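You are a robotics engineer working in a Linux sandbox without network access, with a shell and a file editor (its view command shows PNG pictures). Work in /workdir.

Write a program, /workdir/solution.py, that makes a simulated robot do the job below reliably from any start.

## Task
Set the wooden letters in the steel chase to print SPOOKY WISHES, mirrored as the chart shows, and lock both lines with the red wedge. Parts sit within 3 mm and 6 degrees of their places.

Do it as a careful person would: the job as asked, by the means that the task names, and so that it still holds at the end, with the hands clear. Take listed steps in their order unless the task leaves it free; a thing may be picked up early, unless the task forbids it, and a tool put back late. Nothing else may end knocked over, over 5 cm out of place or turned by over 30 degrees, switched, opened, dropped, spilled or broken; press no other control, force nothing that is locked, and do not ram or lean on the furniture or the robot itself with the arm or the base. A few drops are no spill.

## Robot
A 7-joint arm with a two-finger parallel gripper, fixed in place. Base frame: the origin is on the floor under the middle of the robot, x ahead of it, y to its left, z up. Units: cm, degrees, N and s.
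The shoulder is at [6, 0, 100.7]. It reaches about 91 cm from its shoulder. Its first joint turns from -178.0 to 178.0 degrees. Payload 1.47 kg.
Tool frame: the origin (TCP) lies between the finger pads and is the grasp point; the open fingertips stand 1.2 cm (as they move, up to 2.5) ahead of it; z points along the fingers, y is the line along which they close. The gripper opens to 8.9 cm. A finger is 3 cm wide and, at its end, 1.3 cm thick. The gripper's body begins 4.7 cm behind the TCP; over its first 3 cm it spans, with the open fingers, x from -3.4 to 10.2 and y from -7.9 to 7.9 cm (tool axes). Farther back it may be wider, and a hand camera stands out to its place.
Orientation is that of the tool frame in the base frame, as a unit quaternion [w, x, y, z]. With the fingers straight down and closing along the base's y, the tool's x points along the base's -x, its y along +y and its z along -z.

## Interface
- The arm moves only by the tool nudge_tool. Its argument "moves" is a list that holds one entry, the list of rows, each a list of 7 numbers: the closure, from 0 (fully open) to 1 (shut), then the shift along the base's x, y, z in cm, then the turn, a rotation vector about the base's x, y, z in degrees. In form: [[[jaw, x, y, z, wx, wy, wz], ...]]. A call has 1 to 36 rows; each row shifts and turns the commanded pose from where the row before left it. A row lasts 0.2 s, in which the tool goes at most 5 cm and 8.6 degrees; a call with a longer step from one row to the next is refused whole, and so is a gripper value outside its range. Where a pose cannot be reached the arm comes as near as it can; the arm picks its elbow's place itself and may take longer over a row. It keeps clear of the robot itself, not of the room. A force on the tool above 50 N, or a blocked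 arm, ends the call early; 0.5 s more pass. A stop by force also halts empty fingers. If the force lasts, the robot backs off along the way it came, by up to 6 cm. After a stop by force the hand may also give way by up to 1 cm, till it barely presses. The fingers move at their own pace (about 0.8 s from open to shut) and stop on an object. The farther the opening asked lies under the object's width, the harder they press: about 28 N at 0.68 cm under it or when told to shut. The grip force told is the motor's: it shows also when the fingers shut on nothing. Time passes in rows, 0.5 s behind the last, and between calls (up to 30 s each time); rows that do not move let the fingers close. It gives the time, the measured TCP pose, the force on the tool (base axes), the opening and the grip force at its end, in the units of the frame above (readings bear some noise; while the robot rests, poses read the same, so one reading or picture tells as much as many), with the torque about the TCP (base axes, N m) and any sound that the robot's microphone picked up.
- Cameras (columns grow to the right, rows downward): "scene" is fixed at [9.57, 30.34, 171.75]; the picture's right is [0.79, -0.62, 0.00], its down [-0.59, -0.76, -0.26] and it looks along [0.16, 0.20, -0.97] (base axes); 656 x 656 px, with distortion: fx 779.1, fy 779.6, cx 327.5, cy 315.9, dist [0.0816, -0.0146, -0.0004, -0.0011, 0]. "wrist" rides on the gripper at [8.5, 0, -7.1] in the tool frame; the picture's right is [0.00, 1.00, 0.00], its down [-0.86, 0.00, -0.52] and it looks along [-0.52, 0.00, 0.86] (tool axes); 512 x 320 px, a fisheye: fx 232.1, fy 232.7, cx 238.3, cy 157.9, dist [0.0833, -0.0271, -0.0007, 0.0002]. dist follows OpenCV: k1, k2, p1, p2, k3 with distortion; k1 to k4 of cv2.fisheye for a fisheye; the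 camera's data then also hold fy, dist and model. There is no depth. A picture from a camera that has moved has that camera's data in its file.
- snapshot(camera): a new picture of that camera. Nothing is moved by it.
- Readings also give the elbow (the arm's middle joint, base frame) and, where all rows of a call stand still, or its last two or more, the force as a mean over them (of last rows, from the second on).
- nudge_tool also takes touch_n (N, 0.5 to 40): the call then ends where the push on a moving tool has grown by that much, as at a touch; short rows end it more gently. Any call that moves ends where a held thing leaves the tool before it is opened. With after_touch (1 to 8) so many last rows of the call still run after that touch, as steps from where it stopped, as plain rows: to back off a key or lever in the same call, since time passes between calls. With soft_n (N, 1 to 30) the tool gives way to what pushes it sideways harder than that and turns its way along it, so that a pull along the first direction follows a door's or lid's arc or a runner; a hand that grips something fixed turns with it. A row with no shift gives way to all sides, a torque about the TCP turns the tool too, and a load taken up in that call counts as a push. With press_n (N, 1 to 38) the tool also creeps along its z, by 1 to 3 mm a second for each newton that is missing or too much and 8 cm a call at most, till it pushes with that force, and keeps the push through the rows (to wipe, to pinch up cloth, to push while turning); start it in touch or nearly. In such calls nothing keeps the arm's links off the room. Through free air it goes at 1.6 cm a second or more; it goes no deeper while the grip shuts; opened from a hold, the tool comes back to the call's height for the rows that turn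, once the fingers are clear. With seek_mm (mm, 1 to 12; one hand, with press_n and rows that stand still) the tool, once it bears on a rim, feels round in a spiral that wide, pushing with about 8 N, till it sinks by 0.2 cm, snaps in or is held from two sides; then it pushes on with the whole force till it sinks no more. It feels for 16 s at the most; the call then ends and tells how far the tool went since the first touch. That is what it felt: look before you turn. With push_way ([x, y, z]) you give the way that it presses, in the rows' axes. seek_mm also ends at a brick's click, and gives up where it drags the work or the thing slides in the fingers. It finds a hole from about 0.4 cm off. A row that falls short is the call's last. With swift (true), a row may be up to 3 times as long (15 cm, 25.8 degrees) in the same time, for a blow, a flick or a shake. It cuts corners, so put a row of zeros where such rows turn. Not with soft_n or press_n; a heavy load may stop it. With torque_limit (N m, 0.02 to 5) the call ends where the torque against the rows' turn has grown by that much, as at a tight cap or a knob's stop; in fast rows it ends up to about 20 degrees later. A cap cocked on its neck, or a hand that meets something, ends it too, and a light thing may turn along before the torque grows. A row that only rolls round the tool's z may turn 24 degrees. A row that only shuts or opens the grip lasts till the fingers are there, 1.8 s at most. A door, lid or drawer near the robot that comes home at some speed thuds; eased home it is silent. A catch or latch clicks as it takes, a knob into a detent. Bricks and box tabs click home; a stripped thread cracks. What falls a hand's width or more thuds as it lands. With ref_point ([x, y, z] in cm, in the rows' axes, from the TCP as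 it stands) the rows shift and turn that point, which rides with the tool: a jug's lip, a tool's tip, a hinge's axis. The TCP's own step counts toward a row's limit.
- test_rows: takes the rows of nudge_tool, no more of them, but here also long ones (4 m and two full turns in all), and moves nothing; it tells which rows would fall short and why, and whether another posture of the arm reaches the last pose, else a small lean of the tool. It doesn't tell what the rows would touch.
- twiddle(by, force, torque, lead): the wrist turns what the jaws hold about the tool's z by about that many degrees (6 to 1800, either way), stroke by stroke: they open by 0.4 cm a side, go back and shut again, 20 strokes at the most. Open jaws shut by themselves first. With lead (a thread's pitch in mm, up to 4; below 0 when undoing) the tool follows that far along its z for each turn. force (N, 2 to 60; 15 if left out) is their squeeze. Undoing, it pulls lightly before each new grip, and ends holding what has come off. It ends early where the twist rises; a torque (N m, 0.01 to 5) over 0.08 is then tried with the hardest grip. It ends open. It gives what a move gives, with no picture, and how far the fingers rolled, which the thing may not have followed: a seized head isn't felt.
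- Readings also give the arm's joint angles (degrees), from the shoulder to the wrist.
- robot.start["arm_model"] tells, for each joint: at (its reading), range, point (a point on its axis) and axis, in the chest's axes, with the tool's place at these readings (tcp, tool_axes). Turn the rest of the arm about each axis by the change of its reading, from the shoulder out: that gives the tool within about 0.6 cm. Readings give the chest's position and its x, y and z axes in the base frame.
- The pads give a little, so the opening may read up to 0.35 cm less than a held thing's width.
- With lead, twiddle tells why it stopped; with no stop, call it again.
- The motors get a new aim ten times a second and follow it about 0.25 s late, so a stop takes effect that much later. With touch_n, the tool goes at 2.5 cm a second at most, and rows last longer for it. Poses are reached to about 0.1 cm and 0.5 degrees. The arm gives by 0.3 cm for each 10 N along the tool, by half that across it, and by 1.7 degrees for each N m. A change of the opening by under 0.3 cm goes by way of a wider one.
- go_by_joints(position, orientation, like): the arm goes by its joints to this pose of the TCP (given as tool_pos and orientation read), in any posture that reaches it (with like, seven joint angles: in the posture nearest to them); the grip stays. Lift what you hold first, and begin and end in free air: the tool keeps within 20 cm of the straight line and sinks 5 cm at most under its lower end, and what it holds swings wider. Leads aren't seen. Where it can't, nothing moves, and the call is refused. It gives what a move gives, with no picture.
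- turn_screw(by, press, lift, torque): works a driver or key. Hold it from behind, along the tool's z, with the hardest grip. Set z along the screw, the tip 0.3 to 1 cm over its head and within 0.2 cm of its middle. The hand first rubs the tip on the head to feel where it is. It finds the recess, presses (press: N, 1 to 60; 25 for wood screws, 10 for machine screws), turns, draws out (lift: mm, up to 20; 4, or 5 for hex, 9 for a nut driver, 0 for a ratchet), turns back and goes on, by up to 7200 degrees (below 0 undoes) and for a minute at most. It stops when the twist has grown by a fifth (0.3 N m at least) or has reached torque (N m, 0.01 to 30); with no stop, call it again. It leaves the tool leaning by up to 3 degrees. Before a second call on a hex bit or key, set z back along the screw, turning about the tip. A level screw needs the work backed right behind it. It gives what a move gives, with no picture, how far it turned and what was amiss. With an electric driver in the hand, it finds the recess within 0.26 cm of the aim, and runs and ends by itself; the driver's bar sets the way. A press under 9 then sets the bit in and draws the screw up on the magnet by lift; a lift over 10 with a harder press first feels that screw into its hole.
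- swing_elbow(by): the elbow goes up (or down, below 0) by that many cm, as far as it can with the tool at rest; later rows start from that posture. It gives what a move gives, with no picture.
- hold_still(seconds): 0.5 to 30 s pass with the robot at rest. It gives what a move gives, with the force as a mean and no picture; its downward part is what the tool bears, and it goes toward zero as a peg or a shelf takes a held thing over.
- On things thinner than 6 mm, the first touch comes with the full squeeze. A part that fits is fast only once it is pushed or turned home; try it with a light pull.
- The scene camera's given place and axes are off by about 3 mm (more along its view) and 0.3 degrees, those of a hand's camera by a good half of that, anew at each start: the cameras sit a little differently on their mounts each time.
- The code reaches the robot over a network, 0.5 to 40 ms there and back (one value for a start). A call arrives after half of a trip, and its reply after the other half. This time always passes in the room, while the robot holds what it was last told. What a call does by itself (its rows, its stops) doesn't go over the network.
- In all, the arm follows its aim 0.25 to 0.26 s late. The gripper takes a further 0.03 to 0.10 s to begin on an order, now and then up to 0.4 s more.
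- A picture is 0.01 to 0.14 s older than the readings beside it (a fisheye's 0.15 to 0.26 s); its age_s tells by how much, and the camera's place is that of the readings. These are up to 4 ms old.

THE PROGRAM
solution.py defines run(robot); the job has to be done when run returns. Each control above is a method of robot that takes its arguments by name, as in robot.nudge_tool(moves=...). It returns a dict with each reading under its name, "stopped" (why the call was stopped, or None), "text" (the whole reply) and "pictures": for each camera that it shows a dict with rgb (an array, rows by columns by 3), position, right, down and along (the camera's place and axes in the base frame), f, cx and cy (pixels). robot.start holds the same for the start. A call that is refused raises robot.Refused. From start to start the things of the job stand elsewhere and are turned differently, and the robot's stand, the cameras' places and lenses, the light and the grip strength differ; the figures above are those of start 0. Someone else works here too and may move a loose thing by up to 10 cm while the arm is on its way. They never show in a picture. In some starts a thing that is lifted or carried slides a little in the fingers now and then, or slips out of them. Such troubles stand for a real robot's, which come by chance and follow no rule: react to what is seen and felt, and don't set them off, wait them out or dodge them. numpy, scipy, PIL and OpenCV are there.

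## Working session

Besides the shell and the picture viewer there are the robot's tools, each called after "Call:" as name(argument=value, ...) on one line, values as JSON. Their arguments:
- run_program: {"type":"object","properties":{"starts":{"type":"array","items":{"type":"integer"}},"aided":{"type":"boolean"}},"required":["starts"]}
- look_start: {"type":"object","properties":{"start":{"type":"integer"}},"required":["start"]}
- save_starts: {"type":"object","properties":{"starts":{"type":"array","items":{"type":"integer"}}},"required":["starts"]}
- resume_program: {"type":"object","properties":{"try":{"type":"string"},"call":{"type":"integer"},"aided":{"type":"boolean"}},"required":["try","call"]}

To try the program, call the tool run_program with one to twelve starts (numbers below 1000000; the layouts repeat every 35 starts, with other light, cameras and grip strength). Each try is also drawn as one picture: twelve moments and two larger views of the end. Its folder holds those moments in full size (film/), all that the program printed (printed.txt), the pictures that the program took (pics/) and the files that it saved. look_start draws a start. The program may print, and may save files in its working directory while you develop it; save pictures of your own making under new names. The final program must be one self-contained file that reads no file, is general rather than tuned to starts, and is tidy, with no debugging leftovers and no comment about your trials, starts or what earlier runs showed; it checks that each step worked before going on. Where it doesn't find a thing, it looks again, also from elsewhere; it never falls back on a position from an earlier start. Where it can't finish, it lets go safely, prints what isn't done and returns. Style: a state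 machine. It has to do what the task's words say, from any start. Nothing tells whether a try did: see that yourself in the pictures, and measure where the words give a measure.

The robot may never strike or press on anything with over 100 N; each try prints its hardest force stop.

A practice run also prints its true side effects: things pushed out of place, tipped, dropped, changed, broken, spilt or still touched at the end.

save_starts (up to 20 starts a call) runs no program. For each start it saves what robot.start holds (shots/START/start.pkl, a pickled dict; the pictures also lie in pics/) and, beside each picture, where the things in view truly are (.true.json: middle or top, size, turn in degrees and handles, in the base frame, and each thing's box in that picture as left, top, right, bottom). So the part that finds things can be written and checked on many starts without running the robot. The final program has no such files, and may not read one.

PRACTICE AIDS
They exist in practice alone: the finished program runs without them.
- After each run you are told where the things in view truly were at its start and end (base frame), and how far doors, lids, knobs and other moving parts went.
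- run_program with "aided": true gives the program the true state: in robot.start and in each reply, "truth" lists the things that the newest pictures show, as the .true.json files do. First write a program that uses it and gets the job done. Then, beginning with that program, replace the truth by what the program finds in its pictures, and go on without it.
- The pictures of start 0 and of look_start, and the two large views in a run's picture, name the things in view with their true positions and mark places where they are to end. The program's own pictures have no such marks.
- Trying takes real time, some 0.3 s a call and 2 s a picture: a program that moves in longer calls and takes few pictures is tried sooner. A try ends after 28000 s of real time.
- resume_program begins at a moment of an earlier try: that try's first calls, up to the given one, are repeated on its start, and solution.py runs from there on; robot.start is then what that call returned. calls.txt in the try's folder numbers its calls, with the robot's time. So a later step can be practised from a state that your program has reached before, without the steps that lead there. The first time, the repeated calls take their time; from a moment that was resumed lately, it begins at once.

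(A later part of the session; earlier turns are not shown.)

```bash
cd /workdir && cat src/c_view.py src/d_find.py src/d_letters.py src/d_loose.py
```

```text
# ---------------------------------------------------------------- pictures

MAT_HUE = (0.105, 0.285)  # the purple mat's log(R/G) and log(B/G) under white light

# For the edge between an inner and an outer material: a mix of R, G, B that rises outwards.
CONTRAST = {
    ("steel", "bed"): (0.3, 0.5, 0.2),
    ("steel", ""): (1.0, -0.3, 0.0),
    ("steel", "wood"): (1.0, 0.0, -1.0),
    ("slate", "card"): (0.3, 0.5, 0.2),
    ("ink", "wood"): (0.7, 0.3, 0.0),
    **{("wood", outer): (-1.0, 0.0, 1.0) for outer in ("", "bed", "steel")},
    **{("red", outer): (-1.0, 1.0, 0.0) for outer in ("", "bed", "steel", "wood")},
    **{("finger", outer): (0.3, 0.5, 0.2) for outer in ("", "bed")},
}


def ramp(x, low, high):
    return np.clip((x - low) / (high - low), 0, 1)


def camera_of(picture):
    axes = np.column_stack([picture["right"], picture["down"], picture["along"]])
    return pose(picture["position"], Rotation.from_matrix(axes).as_matrix())


class View:
    """A picture, white-balanced on the mat, with its camera and the hand that shows in it."""

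    def __init__(self, picture, camera, tool=None, opening=WIDEST):
        self.lens = {key: picture[key] for key in ("f", "fy", "cx", "cy", "dist", "model")}
        self.camera, self.tool, self.opening = camera, tool, opening
        self.hand = [] if tool is None else placed(tool, hand_shape(round(opening, 2)))
        rgb = np.asarray(picture["rgb"], np.float32)
        smooth = cv2.GaussianBlur(rgb, (0, 0), 0.7) + 6
        a, b = np.log(smooth[..., 0] / smooth[..., 1]), np.log(smooth[..., 2] / smooth[..., 1])
        grey = smooth.mean(2)
        purple = (a + b > 0.24) & (b > 0.1) & (a < 0.45) & (grey > 0.35 * np.percentile(grey, 90))
        cast_a = cast_b = 0.0
        brightness = np.percentile(grey, 75)
        if purple.mean() > 0.01:
            cast_a, cast_b = np.median(a[purple]) - MAT_HUE[0], np.median(b[purple]) - MAT_HUE[1]
            brightness = np.median(grey[purple])
        a, b, grey = a - cast_a, b - cast_b, grey / brightness
        self.rgb = rgb * np.float32(np.exp([-cast_a, 0, -cast_b]) * 150 / brightness)
        red = ramp(a, 0.4, 0.7)
        mat = ramp(a + b, 0.18, 0.3) * ramp(b, 0.1, 0.2) * (1 - red)
        wood = ramp(a - b + 0.08 * np.minimum(grey, 1), 0.23, 0.36) * ramp(-b, 0.04, 0.12) * ramp(grey, 0.15, 0.3) * (1 - red)
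        steel = ramp(b - a, 0.1, 0.18) * ramp(-a, 0.0, 0.06) * ramp(grey, 0.15, 0.25)
        plain = (1 - red) * (1 - mat) * (1 - wood)
        self.colours = dict(red=red, mat=mat, wood=wood, steel=steel, ink=plain * ramp(grey, 0.8, 0.6),
                            pale=plain * (1 - steel) * ramp(grey, 0.6, 0.9))
        border = ndimage.binary_opening(rgb.max(2) < 4, iterations=2)
        self.lit = ndimage.binary_erosion(~border, iterations=3)

    @property
    def eye(self):
        return self.camera[:3, 3]

    def project(self, points):
        x, y, z = np.moveaxis(carry(inv(self.camera), points), -1, 0)
        lens, k = self.lens, self.lens["dist"]
        if lens["model"] == "fisheye":
            radius = np.hypot(x, y) + 1e-9
            angle = np.arctan2(radius, z)
            scale = angle * np.polyval([*k[3::-1], 1], np.minimum(angle, 1.4) ** 2) / radius
        else:
            z = np.maximum(z, 1e-3)
            scale = np.polyval([k[1], k[0], 1], np.minimum((x * x + y * y) / z ** 2, 1)) / z
        return np.stack([lens["f"] * x * scale + lens["cx"], lens["fy"] * y * scale + lens["cy"]], -1)

    def sample(self, image, points):
        return read(image, self.project(points))

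    def pixel_size(self, point):
        return np.linalg.norm(point - self.eye) / self.lens["f"]

    def cover(self, scene):
        """The pixels that these solids fill."""
        mask = np.zeros(self.lit.shape, np.uint8)
        for T, solid in scene:
            ring = cv2.convexHull(np.int32(16 * self.project(carry(T, solid.corners))))
            cv2.fillConvexPoly(mask, ring, 1, shift=4)
        return mask > 0

    def clear(self, scene=()):
        """The pixels that neither the hand nor these solids hide."""
        return self.lit & ~ndimage.binary_dilation(self.cover(self.hand + list(scene)), iterations=2)


def search(views, marks, around, span, yaws, step, hidden=()):
    """Slides and turns coloured marks over the bench; gives the best pose and the share that agrees.

    marks holds groups of (colour, points in the thing's frame); each group counts the same.
    """
    reach = int(max(np.hypot(*points[:, :2].T).max() for _, points in marks) / step) + 1
    half = (int(span / step) + reach + 0.25) * step
    clear = [view.clear(hidden) for view in views]
    layers = {}
    for colour, points in marks:
        for z in set(points[:, 2].round(1)):
            plane = carry(around, grid((-half, half), (-half, half), z, step))
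            pixels = [view.project(plane) for view in views]
            seen = sum(read(mask, at) for mask, at in zip(clear, pixels))
            found = sum(read(view.colours[colour] * mask, at) for view, mask, at in zip(views, clear, pixels))
            layers[colour, z] = (found + 0.05) / (seen + 0.2)
    size, best = len(plane) - 2 * reach, (-1.0, None)
    for yaw in yaws:
        score = np.zeros((size, size), np.float32)
        for colour, points in marks:
            cells = np.rint(carry(spin(Z * yaw), points)[:, :2] / step).astype(int) + reach
            for (i, j), z in zip(cells, points[:, 2].round(1)):
                score += layers[colour, z][j:j + size, i:i + size] / (len(points) * len(marks))
        row, column = np.unravel_index(score.argmax(), score.shape)
        if score[row, column] > best[0]:
            place = step * (np.array([column, row]) - (size - 1) / 2)
            best = (float(score[row, column]), around @ level([*place, 0], yaw))
    return best[1], best[0]


def glyph_edges(letter, eye, step):
    """Points on the border of a raised letter as seen from eye, and the outward direction at each."""
    points, outward = [], []
    for index, ring in enumerate(GLYPHS[letter]):
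        sense = np.sign(cv2.contourArea(np.float32(ring), oriented=True)) * (-1 if index else 1)
        for a, b in zip(ring, np.roll(ring, -1, 0)):
            count = int(np.linalg.norm(b - a) / step + 0.3)
            away = sense * np.cross([*(b - a), 0], Z)
            z = SHOULDER if away @ (eye - [*a, SHOULDER]) > 0 else TYPE_HIGH
            normal = unit(np.cross([*(b - a), 0], [*a, z] - eye))
            for k in range(count):
                points.append([*(a + (b - a) * (k + 0.5) / count), z])
                outward.append(normal * np.sign(normal @ away))
    return np.array(points), np.array(outward)


def visible_edges(view, T, solids, letter, others):
    """The edges of a body that should show: points and outward directions in its frame, and colour mixes."""
    eye, own_eye = view.eye, carry(inv(T), view.eye)
    pixel = view.pixel_size(T[:3, 3])
    scene = placed(T, solids) + list(others) + view.hand
    edges = [(*solid.outline(own_eye, 3 * pixel), solid) for solid in solids]
    points, outward = (np.concatenate([edge[i] for edge in edges]) for i in (0, 1))
    inner = np.concatenate([[solid.material] * len(p) for p, _, solid in edges])
    P, N = carry(T, points), outward @ T[:3, :3].T
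    material, depth = cast(scene, eye, np.concatenate([P - 0.02 * N, P + 0.03 * N, P + 2.5 * pixel * N]))
    (within, near, far), depth = material.reshape(3, -1), depth[:len(P)]
    own_depth = np.concatenate([solid.entry(own_eye, unit(p - 0.02 * n - own_eye)) for p, n, solid in edges])
    shows = (within == inner) & (near == far) & (depth > own_depth - 0.01)
    mixes = np.array([CONTRAST.get(pair, (0, 0, 0)) for pair in zip(inner, near)]).reshape(-1, 3) * shows[:, None]
    if letter in GLYPHS and own_eye[2] > TYPE_HIGH + 0.3 * np.linalg.norm(own_eye):
        p, n = glyph_edges(letter, own_eye, 2.5 * pixel)
        shows = cast(scene, eye, carry(T, p))[1] > np.linalg.norm(p - own_eye, axis=1) - 0.1
        points, outward = np.r_[points, p], np.r_[outward, n]
        mixes = np.r_[mixes, np.outer(shows, CONTRAST["ink", "wood"])]
    keep = mixes.any(1) & (view.sample(view.lit, carry(T, points)) > 0.99)
    return points[keep], outward[keep], mixes[keep]


def edge_offsets(view, P, N, mixes, reach):
    """How many pixels outwards each edge lies in the picture, whether it was found, and pixels to a cm."""
    at = view.project(P)
    along = unit(view.project(P + 0.01 * np.cross(N, unit(P - view.eye))) - at)
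    across = along[:, ::-1] * [1, -1]
    scale = ((view.project(P + 0.01 * N) - at) * across).sum(1) / 0.01
    across *= np.sign(scale)[:, None]
    steps = np.arange(-reach - 1, reach + 1.01, 0.25)
    pixels = at[:, None, None] + steps[:, None, None] * across[:, None, None] \
        + np.array([-0.8, 0, 0.8])[:, None] * along[:, None, None]
    profile = sum(read(view.rgb[..., c], pixels).mean(2) * mixes[:, c, None] for c in range(3))
    slope = 4 * ndimage.gaussian_filter1d(profile, 2.5, axis=1, order=1)
    peak = slope[:, 4:-4].argmax(1) + 4
    before, top, after = (slope[np.arange(len(P)), peak + k] for k in (-1, 0, 1))
    offset = steps[peak] + 0.25 * np.clip((before - after) / (2 * (before - 2 * top + after) - 1e-9), -1, 1)
    return offset, (top > 2.0) & (top >= before) & (top >= after), abs(scale)


def fit(views, T, solids, spread, others=(), letter=None, axes=None, reaches=(5, 3, 2, 2)):
    """Moves a body till its edges lie on those in the pictures; gives its pose and the share that do.

    spread is how far it may be off: three shifts (cm) and three turns (degrees), along and about
    the base's axes or the given ones.
    """
    frame = pose(T[:3, 3], None if axes is None else axes[:3, :3])
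    own, total, spread = inv(frame) @ T, np.zeros(6), np.maximum(spread, 1e-4)
    share = 0.0
    for turn, reach in enumerate(reaches):
        if turn % 2 == 0:
            edges = [visible_edges(view, T, solids, letter, others) for view in views]
        rows, offsets, count = [np.zeros((0, 6))], [np.zeros(0)], 0
        for view, (points, outward, mixes) in zip(views, edges):
            if len(points):
                P, N = carry(T, points), outward @ T[:3, :3].T
                offset, found, scale = edge_offsets(view, P, N, mixes, reach)
                lever = np.radians(np.cross(P - T[:3, 3], N))
                rows.append((np.c_[N @ frame[:3, :3], lever @ frame[:3, :3]] * scale[:, None])[found])
                offsets.append(offset[found])
                count += len(points)
        J, miss = np.concatenate(rows) * spread, np.concatenate(offsets)
        if len(miss) < 10:
            return T, 0.0
        change = np.zeros(6)
        for width in np.geomspace(reach / 2, 0.4, 6):
            weighted = J.T / (1 + ((miss - J @ change) / width) ** 2) / 0.7 ** 2
            change = np.linalg.solve(weighted @ J + np.eye(6), weighted @ miss - total / spread)
        total += change * spread
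        T = frame @ pose(total[:3]) @ spin(total[3:]) @ own
        share = np.sum(abs(miss - J @ change) < 0.8) / count
    return T, share


# ---------------------------------------------------------------- finding things

def ring(x, y, z, step):
    """Points round a level rectangle with these half sides."""
    inner = grid((-x, x), (-y, y), z, step)
    sides = [inner[0] * [1, 0, 1] + s * y * Y for s in (-1, 1)] + [inner[:, 0] * [0, 1, 1] + s * x * X for s in (-1, 1)]
    return np.concatenate(sides)


def on_chart(*patches):
    return carry(CHART_FACE, np.concatenate([patch(xs, ys, 0, 2.0) for xs, ys in patches]))


CHASE_MARKS = (
    ("steel", ring(7.6, 4.45, RIM, 1.2)),
    ("steel", patch((-4.5, 6.6), (0, 0), RIM, 1.0)),
    ("pale", np.concatenate([patch((-5.5, 5.5), (y, y), 1.0, 1.0) for y, _ in LINES])),
    ("pale", patch((-6.1, -6.1), (-0.5, 0.5), 1.0, 0.5)),
    ("mat", ring(9.8, 6.2, 0.5, 1.5)),
)
CHART_MARKS = (
    ("steel", on_chart(((-9, 9), (2.2, 2.2)), ((-6, 8), (7.8, 7.8)), ((9.8, 9.8), (2.2, 13.4)))),
    ("steel", on_chart(((-9, 9), (13.5, 13.5)), ((-9.9, -9.9), (2.2, 13.4)))),
    ("red", on_chart(((-8, -8), (3.8, 11.9)))),
    ("pale", on_chart(((-11.8, -11.8), (2.2, 13.4)), ((11.8, 11.8), (2.2, 13.4)), ((-10, 10), (0.7, 0.7)))),
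)
HOLDER_MARKS = (
    *(("wood", patch((x, x), (-2.4, 2.4), 1.7, 0.6)) for x in (-1.45, 1.45)),
    *(("wood", patch((-0.8, 0.8), (y, y), 1.7, 0.4)) for y in (-4.5, 4.5)),
    ("mat", ring(2.9, 5.8, 0.5, 1.0)),
)
ON_BENCH = (1, 1, 0, 0, 0, 5)


def find_mat(views):
    """The middle and heading of the mat within reach, or None."""
    plane = grid((-85, 95), (-90, 90), BENCH_HEIGHT, 1.0)
    purple = np.max([view.sample(view.colours["mat"] * view.lit, plane) for view in views], 0) > 0.6
    purple = ndimage.binary_closing(ndimage.binary_opening(purple), iterations=5)
    labels, count = ndimage.label(ndimage.binary_opening(purple, iterations=3))
    if not count:
        return None
    nearness = np.linalg.norm(plane - views[0].eye, axis=2) ** -3 * (np.hypot(*plane[..., :2].T).T < 85)
    points = plane[labels == 1 + ndimage.sum(nearness, labels, range(1, count + 1)).argmax()]
    middle, (length, width), heading = cv2.minAreaRect(np.float32(points[:, :2]))
    return level([*middle, BENCH_HEIGHT], heading + 90 * (length < width)) if len(points) > 200 else None


def find_chase(views, mat):
    T, score = search(views, CHASE_MARKS, mat, 40, range(0, 360, 5), 0.5)
    T, share = fit(views, T, CHASE, ON_BENCH, reaches=(7, 5, 3, 2))
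    return T if score > 0.6 and share > 0.45 else None


def find_chart(views, chase):
    T, score = search(views, CHART_MARKS, chase @ pose(Y * 12), 22, range(-60, 61, 4), 0.5)
    T, share = fit(views, T, CHART, ON_BENCH, reaches=(8, 5, 3, 2))
    return T if score > 0.5 and share > 0.45 else None


def find_holder(views, chase, hidden):
    T, score = search(views, HOLDER_MARKS, chase @ pose(X * 25), 24, range(0, 180, 6), 0.4, hidden)
    T, share = fit(views, T, HOLDER, ON_BENCH, reaches=(8, 5, 3, 2))
    return T if score > 0.5 and share > 0.4 else None


# ---------------------------------------------------------------- reading the letters

def on_face(letter, points, margin):
    return (abs(points[..., 0]) < WIDTHS[letter] / 2 + margin) & (abs(points[..., 1]) < BODY / 2 + margin)


@functools.cache
def stencils(size, step):
    """Every letter at every 15 degrees: names, where its face lies, and its normalised brightness."""
    names, masks, faces = list(itertools.product(GLYPHS, range(0, 360, 15))), [], []
    cells = patch(*[(-size * step / 2 + 0.01, size * step / 2 - 0.01)] * 2, 0, step)
    for letter, yaw in names:
        own = carry(spin(-Z * yaw), cells)
        masks.append(on_face(letter, own, 0.2))
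        face = -read(cv2.GaussianBlur(glyph_image(letter), (0, 0), 3), (own - CANVAS[0, 0]) / 0.04)
        faces.append(unit((face - face[masks[-1]].mean()) * masks[-1]))
    return names, np.float32(masks), np.float32(faces)


def match_letter(view, letter, T, margin=0.15):
    """Slides and turns a block till its letter lies on the picture; gives the pose and the correlation.

    So much of a margin round the block's face is compared too.
    """
    eye = carry(inv(T), view.eye) - Z * TYPE_HIGH
    slant = eye[:2] / eye[2] / 0.04
    sweep = lambda image, depths: np.max([cv2.warpAffine(image, np.c_[np.eye(2), depth * slant], image.shape)
                                          for depth in depths], 0)
    ink = sweep(glyph_image(letter), np.linspace(0, TYPE_HIGH - SHOULDER, 3))
    body = sweep(np.float32(on_face(letter, CANVAS, 0)), np.linspace(TYPE_HIGH - SHOULDER, 1.2, 5))
    blur = 1.1 * view.pixel_size(carry(T, Z * TYPE_HIGH)) / 0.04
    ink, outside = (cv2.GaussianBlur(image, (0, 0), blur) for image in (ink, 1 - np.maximum(ink, body)))
    dy, dx = np.gradient(ink, 0.04)
    used = on_face(letter, CANVAS, margin) & (np.indices(ink.shape) % 2 == 0).all(0)
    swing = np.radians(CANVAS[..., 0] * dy - CANVAS[..., 1] * dx)
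    layers = (ink, 1 - ink - outside, outside, ndimage.laplace(ink), dx, dy, swing)
    basis = np.column_stack([layer[used] for layer in layers])
    solver = np.linalg.pinv(basis)
    for _ in range(7):
        weights = solver @ view.sample(view.rgb[..., 0], carry(T, CANVAS[used]))
        x, y, turn = np.clip(weights[4:] / max(weights[1] - weights[0], 10), [-0.2, -0.2, -6], [0.2, 0.2, 6])
        T = T @ level([x, y, 0], turn)
    R, G, B = (view.sample(view.rgb[..., c], carry(T, CANVAS[used])) for c in range(3))
    seen, flat = np.c_[R, R - B, R - G], basis[:, :4]
    weights = np.linalg.lstsq(flat, seen, rcond=None)[0]
    x, y = CANVAS[used, :2].T * (flat @ weights)[:, 0]
    shaded = np.c_[flat, x, y]
    unexplained = seen - shaded @ np.linalg.lstsq(shaded, seen, rcond=None)[0]
    agree = np.sqrt(max(0, 1 - unexplained.var(0).sum() / (seen.var(0).sum() + 1e-6)))
    black, wood = weights[:2] / max(weights[1, 0], 30)
    inked = black[0] < 0.75 and abs(black[1]) < 0.14 and abs(black[2]) < 0.08 and 0.16 < wood[1] < 0.6
    return T, float(agree * inked)


def read_block(view, T):
    """The letter that an upright block near this pose shows best, as score, letter and pose."""
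    tries = [(*match_letter(view, letter, T @ spin(Z * turn), 0), letter)
             for letter in GLYPHS for turn in range(0, 360, 90)]
    T, score, letter = max(tries, key=lambda found: found[1])
    return score, letter, T


def find_letters(view, clear, middle, span, size=25, step=0.16):
    """The blocks that stand upright round a point and at its height, each as score, letter and pose."""
    plane = middle + grid((-span, span), (-span, span), TYPE_HIGH, step)
    pixels = view.project(plane)
    bright = read(view.rgb[..., 0], pixels)
    wood = ndimage.uniform_filter(read(view.colours["wood"], pixels), 23)
    dark = ndimage.uniform_filter(bright, 11) < 0.97 * ndimage.uniform_filter(bright, 23)
    whole = ndimage.minimum_filter(read(clear, pixels), 15, mode="constant") > 0.9
    rows, columns = np.nonzero((wood > 0.04) & dark & whole)
    patches = np.lib.stride_tricks.sliding_window_view(np.pad(bright, size // 2), (size, size))
    patches = patches[rows, columns].reshape(-1, size * size) - 128
    names, masks, faces = stencils(size, step)
    spread = patches ** 2 @ masks.T - (patches @ masks.T) ** 2 / masks.sum(1)
    scores = patches @ faces.T / np.sqrt(spread + 40 * masks.sum(1))
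    places, best, blocks = plane[rows, columns] - Z * TYPE_HIGH, scores.max(1, initial=0), []
    while best.max(initial=0) > 0.55:
        near = np.linalg.norm(places - places[best.argmax()], axis=1) < 1.2
        best[near] = 0
        tries = [(*match_letter(view, names[k][0], level(places[near][scores[near, k].argmax()], names[k][1])),
                  names[k][0]) for k in np.argsort(-scores[near].max(0))[:10]]
        T, score, letter = max(tries, key=lambda found: found[1])
        if score > 0.78:
            best[on_face(letter, carry(inv(T), places), 0.4)] = 0
            blocks.append((score, letter, T))
    return blocks


# ---------------------------------------------------------------- parts in any position

@functools.cache
def points_of(name):
    return np.concatenate([solid.surface(0.4) for solid in SHAPES[name]])


def middle_of(name):
    return Z * points_of(name)[:, 2].max() / 2


def colour_of(name):
    return SHAPES[name][0].material


def lying(name, turn, point):
    """The pose of a part that is turned so and rests with its middle over this point."""
    T = turn @ pose(-middle_of(name))
    return pose(point - Z * carry(T, points_of(name))[:, 2].min()) @ T


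def stray_colour(view, colour, known):
    """Where a picture shows this colour and no known thing accounts for it."""
    owners = [(T, solid) for T, solid in known if solid.material in (colour, "card")]
    return view.colours[colour] * view.clear(owners)


def stray_spots(view, colour, known, step=0.25):
    """The places on the bench where something unknown of this colour lies."""
    span = min(32.0, 1.3 * (view.eye[2] - BENCH_HEIGHT))
    plane = view.eye * [1, 1, 0] + grid((-span, span), (-span, span), BENCH_HEIGHT + 1.4, step)
    stray = view.sample(stray_colour(view, colour, known), plane) > 0.5
    labels, count = ndimage.label(ndimage.binary_opening(ndimage.binary_closing(stray, iterations=4), iterations=2))
    blobs = [plane[labels == label + 1] for label in range(count)]
    return [blob.mean(0) for blob in sorted(blobs, key=len, reverse=True) if 1.5 < len(blob) * step ** 2 < 60]


def fills(view, name, T, others):
    """The share of a part's open outline in which a picture shows its colours."""
    points = carry(T, 0.8 * points_of(name) + 0.2 * middle_of(name))
    open_ = cast(others + view.hand, view.eye, points)[1] > np.linalg.norm(points - view.eye, axis=1)
    colours = view.colours[colour_of(name)] + view.colours["ink"] * (name != WEDGE)
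    return view.sample(colours, points[open_]).mean() if open_.any() else 1.0


class Sight:
    """What some pictures show round one point, to be compared with a part in a given pose."""

    def __init__(self, views, name, point, known, margin=1.0):
        self.name, self.point, self.obstacles, self.samples = name, point, Obstacles(known), []
        self.size = np.linalg.norm(points_of(name) - middle_of(name), axis=1).max()
        colour, half = colour_of(name), self.size + margin
        for view in views:
            facing = pose(point, Rotation.align_vectors([view.eye - point], [Z])[0].as_matrix())
            targets = carry(facing, patch((-half, half), (-half, half), 0, half / 20))
            targets = targets[view.sample(view.lit, targets) > 0.9]
            material, behind = cast(known + view.hand, view.eye, targets)
            images = (view.colours[colour], view.colours["ink"], view.rgb[..., 0], stray_colour(view, colour, known))
            own, ink, red, stray = (view.sample(image, targets) for image in images)
            dark = ramp(red, 65, 40) * own * (name != WEDGE)  # ink in the shade takes on the wood's hue
            own, ink = own - 0.7 * dark, ink * (name != WEDGE) + dark
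            explained = np.select([material == colour, material == "ink", material == "", np.isin(material, ON_CHART)],
                                  [own, 1 - own, 1 - own - ink, 1], 1 - own)
            open_ = np.maximum(1 - explained, 0.4)
            self.samples.append((view.eye, targets, behind, own - explained, ink - explained, open_, stray))

    def centre(self):
        """The point where the things that nothing known accounts for line up in all the pictures."""
        points = np.concatenate([patch((-3, 3), (-3, 3), z, 0.4) for z in np.arange(0.6, 5, 0.4)])
        points += [*self.point[:2], BENCH_HEIGHT]
        support = -0.01 * points[:, 2]
        for eye, targets, _, own, ink, *_ in self.samples:
            gain = np.maximum(own, ink)
            rays = (targets - eye)[gain > 0.2]
            off = (rays ** 2).sum(1) - (unit(points - eye) @ rays.T) ** 2
            support += np.log(1 + np.exp(-off / self.size ** 2 * 1.5) @ gain[gain > 0.2])
        return points[support.argmax()]

    def compare(self, T):
        """How much more of the pictures a part in this pose accounts for, and how much there is to account for."""
        gain, extent = 0.0, 5.0
        for eye, targets, behind, own, ink, open_, stray in self.samples:
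            material, depth = cast(placed(T, SHAPES[self.name]), eye, targets)
            shows = depth < behind
            gain += np.where(material == "ink", ink, own)[shows].sum()
            extent += np.where(shows, open_, stray).sum()
        return gain, extent

    def likeness(self, T):
        return np.divide(*self.compare(T))

    def merit(self, T):
        """The gain, less for a part that floats or sinks into something."""
        gap = self.obstacles.clearance(carry(T, points_of(self.name)))
        return self.compare(T)[0] * (1 - 0.2 * max(0.0, abs(gap) - 0.1))

    def settle(self, T, steps, effort):
        """Shifts and turns a part, at first by these steps, to where it fits the pictures best."""
        moves, frame = np.diag(steps)[np.flatnonzero(steps)], pose(carry(T, middle_of(self.name)))

        def moved(amounts):
            return frame @ pose(amounts @ moves[:, :3]) @ spin(amounts @ moves[:, 3:]) @ inv(frame) @ T

        simplex = np.eye(len(moves) + 1)[:, 1:]
        return moved(optimize.minimize(lambda amounts: -self.merit(moved(amounts)), simplex[0], method="Nelder-Mead",
                                       options=dict(initial_simplex=simplex, maxfev=effort, xatol=0.1, fatol=2)).x)


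def laid_flat(name, T, obstacles):
    """The pose with the nearest face down, resting on whatever lies under the part."""
    up = T[:3, :3] @ nearest_axis(T[2, :3])
    turn = pose(rotation=Rotation.align_vectors([Z], [up])[0].as_matrix() @ T[:3, :3])
    T = lying(name, turn, np.r_[carry(T, middle_of(name))[:2], BENCH_HEIGHT])
    core = carry(T, middle_of(name)) + (carry(T, points_of(name)) - carry(T, middle_of(name))) * [0.7, 0.7, 1]
    height = next(z for z in np.arange(0, 30, 0.05) if obstacles.clearance(core + Z * z) > -0.03)
    return raised(T, height)


def find_loose(views, name, spot, known):
    """How a part lies near this spot, flat on a face or leaning; gives likeness and pose."""
    middle = Sight(views, name, spot, known, margin=3).centre()
    sight = Sight(views, name, middle, known, margin=1.5)
    ups = [up for up in itertools.product((-1, 0, 1), repeat=3)
           if 0 < np.abs(up).sum() < 3 and (name not in EITHER_WAY or up[:2] >= (0, 0))]
    poses = [level(middle, yaw) @ pose(rotation=Rotation.align_vectors([Z], [up])[0].as_matrix()) @ pose(-middle_of(name))
             for up in ups for yaw in range(0, 360, 20)]
    for count, steps, effort in ((20, (0.5, 0.5, 0.5, 0, 0, 0), 20), (8, (0.4, 0.4, 0.4, 15, 15, 15), 100),
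                                 (4, (0.3, 0.3, 0.3, 10, 10, 10), 150)):
        poses = [sight.settle(T, steps, effort) for T in sorted(poses, key=sight.merit)[-count:]]
    best = max(poses, key=sight.merit) @ pose(middle_of(name))
    alike = [best @ pose(rotation=turn) @ pose(-middle_of(name)) for turn in Rotation.create_group("O").as_matrix()]
    poses += [sight.settle(T, (0.2, 0.2, 0.2, 5, 5, 5), 80) for T in sorted(alike, key=sight.merit)[-4:]]
    flats = [sight.settle(laid_flat(name, T, sight.obstacles), (0.3, 0.3, 0, 0, 0, 8), 50) for T in poses]
    leaning, flat = max(poses, key=sight.merit), max(flats, key=sight.merit)
    alone = sight.obstacles.distance(carry(leaning, points_of(name))) > 0.6
    if alone or sight.merit(flat) > 0.95 * sight.merit(leaning):
        T = fit(views, flat, SHAPES[name], (0.3, 0.3, 0, 0, 0, 4), known, name, reaches=(3, 2))[0]
    else:
        T = fit(views, leaning, SHAPES[name], (0.2, 0.2, 0.2, 5, 5, 5), known, name, reaches=(3, 2))[0]
    return sight.likeness(T), T
```

```bash
cd /workdir && cat src/e_arm.py src/f_bench.py
```

```text
# ---------------------------------------------------------------- the arm

ARM_ROOT = np.array([6.0, 0.0, 100.7])
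WRIST_BACK, WRIST_REACH, ROLL_LIMIT = 24.7, 71.4, 157.0


class Trouble(Exception):
    """A step did not go as planned."""


def wrist_of(T):
    return carry(T, -Z * WRIST_BACK) - ARM_ROOT


def bearing_of(offset):
    return np.degrees(np.arctan2(offset[1], offset[0]))


def roll_of(T):
    """About where the last joint stands at a tool pose, with the elbow up."""
    forearm = (unit(wrist_of(T) * [1, 1, 0]) - 0.25 * Z) @ T[:3, :3]
    return -bearing_of(forearm)


def strain(T):
    """What a tool pose costs the arm: 0 with ease, infinite out of reach."""
    stretch, roll = np.linalg.norm(wrist_of(T)), abs(roll_of(T))
    if stretch > WRIST_REACH or roll > ROLL_LIMIT:
        return np.inf
    return 0.8 * ramp(stretch, WRIST_REACH - 2, WRIST_REACH) + 0.6 * ramp(roll, 125, ROLL_LIMIT)


def outlook(bearing, pitch):
    """A tool pose high over the bench, with the camera outwards."""
    return level(ARM_ROOT, bearing) @ down([40, 0, 6], 180, pitch)


def swing_between(A, B):
    """The turn about the vertical from one tool pose to another, the way round that the last joint allows."""
    way = roll_of(A) - roll_of(B) + wrap(bearing_of(wrist_of(B)) - bearing_of(wrist_of(A)))
    return way + wrap(yaw_of(B) - yaw_of(A) - way)


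def leg(A, B, step, turn_step=8.0):
    """Poses from A (left out) to B in a straight line."""
    swing = swing_between(A, B)
    lean, shift = turn_of(inv(A) @ spin(-Z * swing) @ B), B[:3, 3] - A[:3, 3]
    count = int(max(np.linalg.norm(shift) / step, (abs(swing) + np.linalg.norm(lean)) / turn_step)) + 1
    return [level(A[:3, 3] + share * shift, share * swing) @ pose(rotation=A[:3, :3]) @ spin(share * lean)
            for share in np.arange(1, count + 1) / count]


class Arm:
    """The robot, with the pose that it is told (aim) and the one that it reports (tool)."""

    def __init__(self, robot):
        self.robot = robot
        self.note(robot.start)
        self.take_over()
        self.jaw = max(0.0, 1 - self.opening / WIDEST)
        self.mount_errors = []

    def note(self, reply):
        w, *vector = reply["orientation"]
        self.tool = pose(reply["tool_pos"], Rotation.from_quat([*vector, w]).as_matrix())
        self.opening, self.joints = reply["opening"], reply["joint angles"]
        self.force = np.array(reply.get("mean force", reply["ft_force"]))

    def take_over(self):
        """Aims from where the tool is; doubt is how much of the next miss at rest goes into the aim."""
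        self.aim, self.doubt = self.tool, 0.8

    def rows(self, poses):
        return [[self.jaw, *(B[:3, 3] - A[:3, 3]).tolist(), *turn_of(B @ inv(A)).tolist()]
                for A, B in zip([self.aim] + poses, poses)]

    def can_reach(self, stops):
        poses = [T for A, B in zip([self.aim] + stops, stops) for T in leg(A, B, 40, 60)]
        return "would fall short" not in self.robot.test_rows(moves=[self.rows(poses[:36])])

    def follow(self, poses, **guard):
        """Runs through the poses; tells whether the tool got to the last one."""
        for first in range(0, len(poses), 36):
            batch = poses[first:first + 36]
            reply = self.robot.nudge_tool(moves=[self.rows(batch)], **guard)
            self.note(reply)
            if reply["stopped"] or "out of reach" in reply["text"]:
                self.take_over()
                return False
            self.aim = batch[-1]
        return True

    def move(self, *stops, step=4.0, rest=2):
        """Goes through free air, halting briefly at each stop."""
        poses = [T for A, B in zip((self.aim, *stops), stops) if max(apart(A, B)) > 0.01
                 for T in leg(A, B, step) + [B]]
        if not self.follow(poses + [stops[-1]] * rest):
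            raise Trouble("the arm was stopped on its way")
        if rest:
            miss = inv(self.aim) @ self.tool
            self.aim = self.aim @ pose(self.doubt * miss[:3, 3]) @ spin(self.doubt * turn_of(miss))
            self.doubt = max(0.15, self.doubt / 2)

    def feel(self, goal, touch, step=0.2):
        """Goes slowly to the goal or till it touches; gives how far short it ends."""
        way = unit(goal[:3, 3] - self.aim[:3, 3])
        self.follow(leg(self.aim, goal, step), touch_n=touch)
        return (goal[:3, 3] - self.tool[:3, 3]) @ way

    def seek(self):
        """Feels round on a rim for the opening, and presses down into it."""
        self.note(self.robot.nudge_tool(moves=[self.rows([self.aim])], press_n=8, seek_mm=4, push_way=[0, 0, -1]))
        self.take_over()

    def grip(self, opening):
        self.jaw = float(np.clip(1 - opening / WIDEST, 0, 1))
        self.follow([self.aim])

    def holds(self):
        """Whether something keeps the fingers from closing as far as they are told."""
        return self.opening > (1 - self.jaw) * WIDEST + 0.3

    @property
    def bent_back(self):
        """Whether the wrist is bent the other way than roll_of counts on."""
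        return self.joints[5] < -20

    def elbow_up(self, T):
        """Goes by the joints to a pose high over the bench, in the posture that roll_of counts on."""
        x, y, z, w = Rotation.from_matrix(T[:3, :3]).as_quat().tolist()
        like = [float(bearing_of(wrist_of(T))), -15, 0, 115, 0, 60, float(roll_of(T))]
        self.note(self.robot.go_by_joints(position=T[:3, 3].tolist(), orientation=[w, x, y, z], like=like))
        self.take_over()

    def look(self, empty=True):
        """A view from the hand camera. The first ones with empty fingers tell how the camera really sits."""
        picture = self.robot.snapshot(camera="wrist")["pictures"]["wrist"]
        tool = pose((self.tool + camera_of(picture) @ inv(MOUNT))[:3, 3] / 2, self.tool[:3, :3])
        view = View(picture, tool @ MOUNT, tool, self.opening)
        if empty and len(self.mount_errors) < 12:
            hand, view.hand = view.hand, [(T, solid) for T, solid in view.hand if solid.material != "finger"]
            seen, share = fit([view], tool, pad_shape(self.opening), (0.3, 0.3, 0.3, 0, 0, 0), axes=tool,
                              reaches=(7, 5, 3, 2))
            view.hand = hand
            if share > 0.55:
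                self.mount_errors.append((inv(seen) @ tool)[:3, 3])
        if self.mount_errors:
            view.camera = tool @ pose(np.median(self.mount_errors, 0)) @ MOUNT
        return view


# ---------------------------------------------------------------- what is known of the bench

@dataclass(eq=False)
class Part:
    name: str
    pose: np.ndarray
    trust: float = 0.0
    handled: bool = False

    @property
    def middle(self):
        return carry(self.pose, middle_of(self.name))

    @property
    def upright(self):
        return tilt_of(self.pose) < 5

    @property
    def on_mat(self):
        return self.upright and self.pose[2, 3] < BENCH_HEIGHT + 0.2


class Bench:
    """Where the fixtures and the parts are, as far as the pictures have shown."""

    def __init__(self):
        self.chase = self.chart = self.holder = None
        self.loose, self.lines, self.wedge = [], ([], []), None
        self.disturbed = False  # since something went wrong, a part may lie on another thing or lean on it

    def fixtures(self):
        return [(T, solid) for T, solids in ((self.chase, CHASE), (self.chart, CHART), (self.holder, HOLDER))
                if T is not None for solid in solids]

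    def set_parts(self):
        return self.lines[0] + self.lines[1] + [self.wedge] * (self.wedge is not None)

    def scene(self, *without):
        return self.fixtures() + [(part.pose, solid) for part in self.loose + self.set_parts() if part not in without
                                  for solid in SHAPES[part.name]]

    def local(self, points):
        return carry(inv(self.chase), points)

    def intrusion(self, points):
        """How far these points reach in among the desk's own things, which are taller farther back."""
        _, back, height = self.local(points).T
        return max(0.0, np.max(back - BACK - 5 * ramp(height, 10.5, 11.5) - 20 * ramp(height, 32, 36)))

    def wanted(self):
        """The names of the parts that can go in next, each with its line."""
        letters = {word[len(done)]: line for line, ((_, word), done) in enumerate(zip(LINES, self.lines))
                   if len(done) < len(word)}
        return letters or ({} if self.wedge else {WEDGE: None})

    def missing(self):
        """The names of the parts that are still needed and not known."""
        needed = Counter("".join(word[len(done):] for (_, word), done in zip(LINES, self.lines)))
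        needed[WEDGE] = self.wedge is None
        return list((needed - Counter(part.name for part in self.loose)).elements())

    def line_end(self, line):
        """How far along the chase a line is still free."""
        if not self.lines[line]:
            return HALF_LENGTH
        last = self.lines[line][-1]
        return self.local(last.pose[:3, 3])[0] - WIDTHS[last.name] / 2

    def slack(self, line):
        """The sum of the gaps in a line."""
        return HALF_LENGTH - sum(WIDTHS[part.name] for part in self.lines[line]) - self.line_end(line)

    def shows(self, view, part):
        """Whether a part would lie open and near enough in this view."""
        top = part.middle + Z * 0.8
        offset = view.eye - top
        open_ = view.sample(view.clear(placed(self.chart, CHART)), top + patch((-1, 1), (-1, 1), 0, 1.0))
        return open_.mean() > 0.85 and np.linalg.norm(offset) < 40 and unit(offset)[2] > 0.5

    def on_the_mat(self, view):
        """The letters that a view shows standing on the mat."""
        span = min(32.0, 1.5 * (view.eye[2] - BENCH_HEIGHT))
        clear, fixtures = view.clear(placed(self.chart, CHART)), Obstacles(self.fixtures())
        for score, letter, T in find_letters(view, clear, np.r_[view.eye[:2], BENCH_HEIGHT], span):
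            core = carry(T, 0.6 * points_of(letter) + 0.3 * Z)
            if self.local(T[:3, 3])[1] < BACK + 8 and fixtures.distance(core) > 0:
                yield score, letter, T

    def in_the_chase(self, view):
        """The letters that a view shows standing in the free end of a line."""
        for score, letter, T in find_letters(view, view.clear(), carry(self.chase, Z * BED), HALF_LENGTH + 1):
            x, y, _ = self.local(T[:3, 3])
            if any(abs(y - at) < 0.4 and -HALF_LENGTH < x < self.line_end(line) for line, (at, _) in enumerate(LINES)):
                yield score, letter, T

    def absorb(self, view):
        """Brings the loose parts up to date with a view."""
        self.loose = [part for part in self.loose if not self.shows(view, part)
                      or fills(view, part.name, part.pose, self.fixtures()) > 0.3]
        for score, letter, T in [*self.on_the_mat(view), *(self.in_the_chase(view) if self.disturbed else ())]:
            found = Part(letter, T, score - 0.004 * np.linalg.norm(view.eye - T[:3, 3]))
            rivals = [part for part in self.loose if part.upright and np.linalg.norm(part.middle - found.middle) < 1.5]
            if not self.credible(view, found, self.scene(*rivals)):
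                continue
            if not rivals:
                self.loose.append(found)
            elif all(found.trust > min(part.trust, 0.82) for part in rivals):
                rivals[0].name, rivals[0].pose, rivals[0].trust = found.name, found.pose, found.trust
                self.loose = [part for part in self.loose if part not in rivals[1:]]

    def credible(self, view, found, others):
        """Tells a letter that stands where it seems to from one that lies on its side or on top of something."""
        crowded = found.on_mat and Obstacles(others).distance(carry(found.pose, points_of(found.name))) < 0.8
        return fills(view, found.name, found.pose, others) > 0.65 and not (self.disturbed and crowded)

    def set(self, part, line):
        self.loose.remove(part)
        if line is None:
            self.wedge = part
        else:
            self.lines[line].append(part)

    def unset(self, part):
        """Forgets a part that is not in its place; what was set after it has to come out again."""
        later = [self.wedge] * (self.wedge not in (None, part))
        for parts in self.lines:
            if part in parts:
                later += parts[parts.index(part) + 1:]
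                del parts[parts.index(part):]
        self.loose, self.wedge = [other for other in self.loose + later if other is not part], None

    def strays(self, views, colour):
        """The spots near the mat where these views show an unknown thing of this colour."""
        spots = []
        for view in reversed(views):
            for spot in stray_spots(view, colour, self.scene()):
                x, y, _ = self.local(spot)
                if -30 < x < 48 and -10 < y < BACK + 4 and all(np.linalg.norm(spot - other) > 3 for other in spots):
                    spots.append(spot)
        return spots
```

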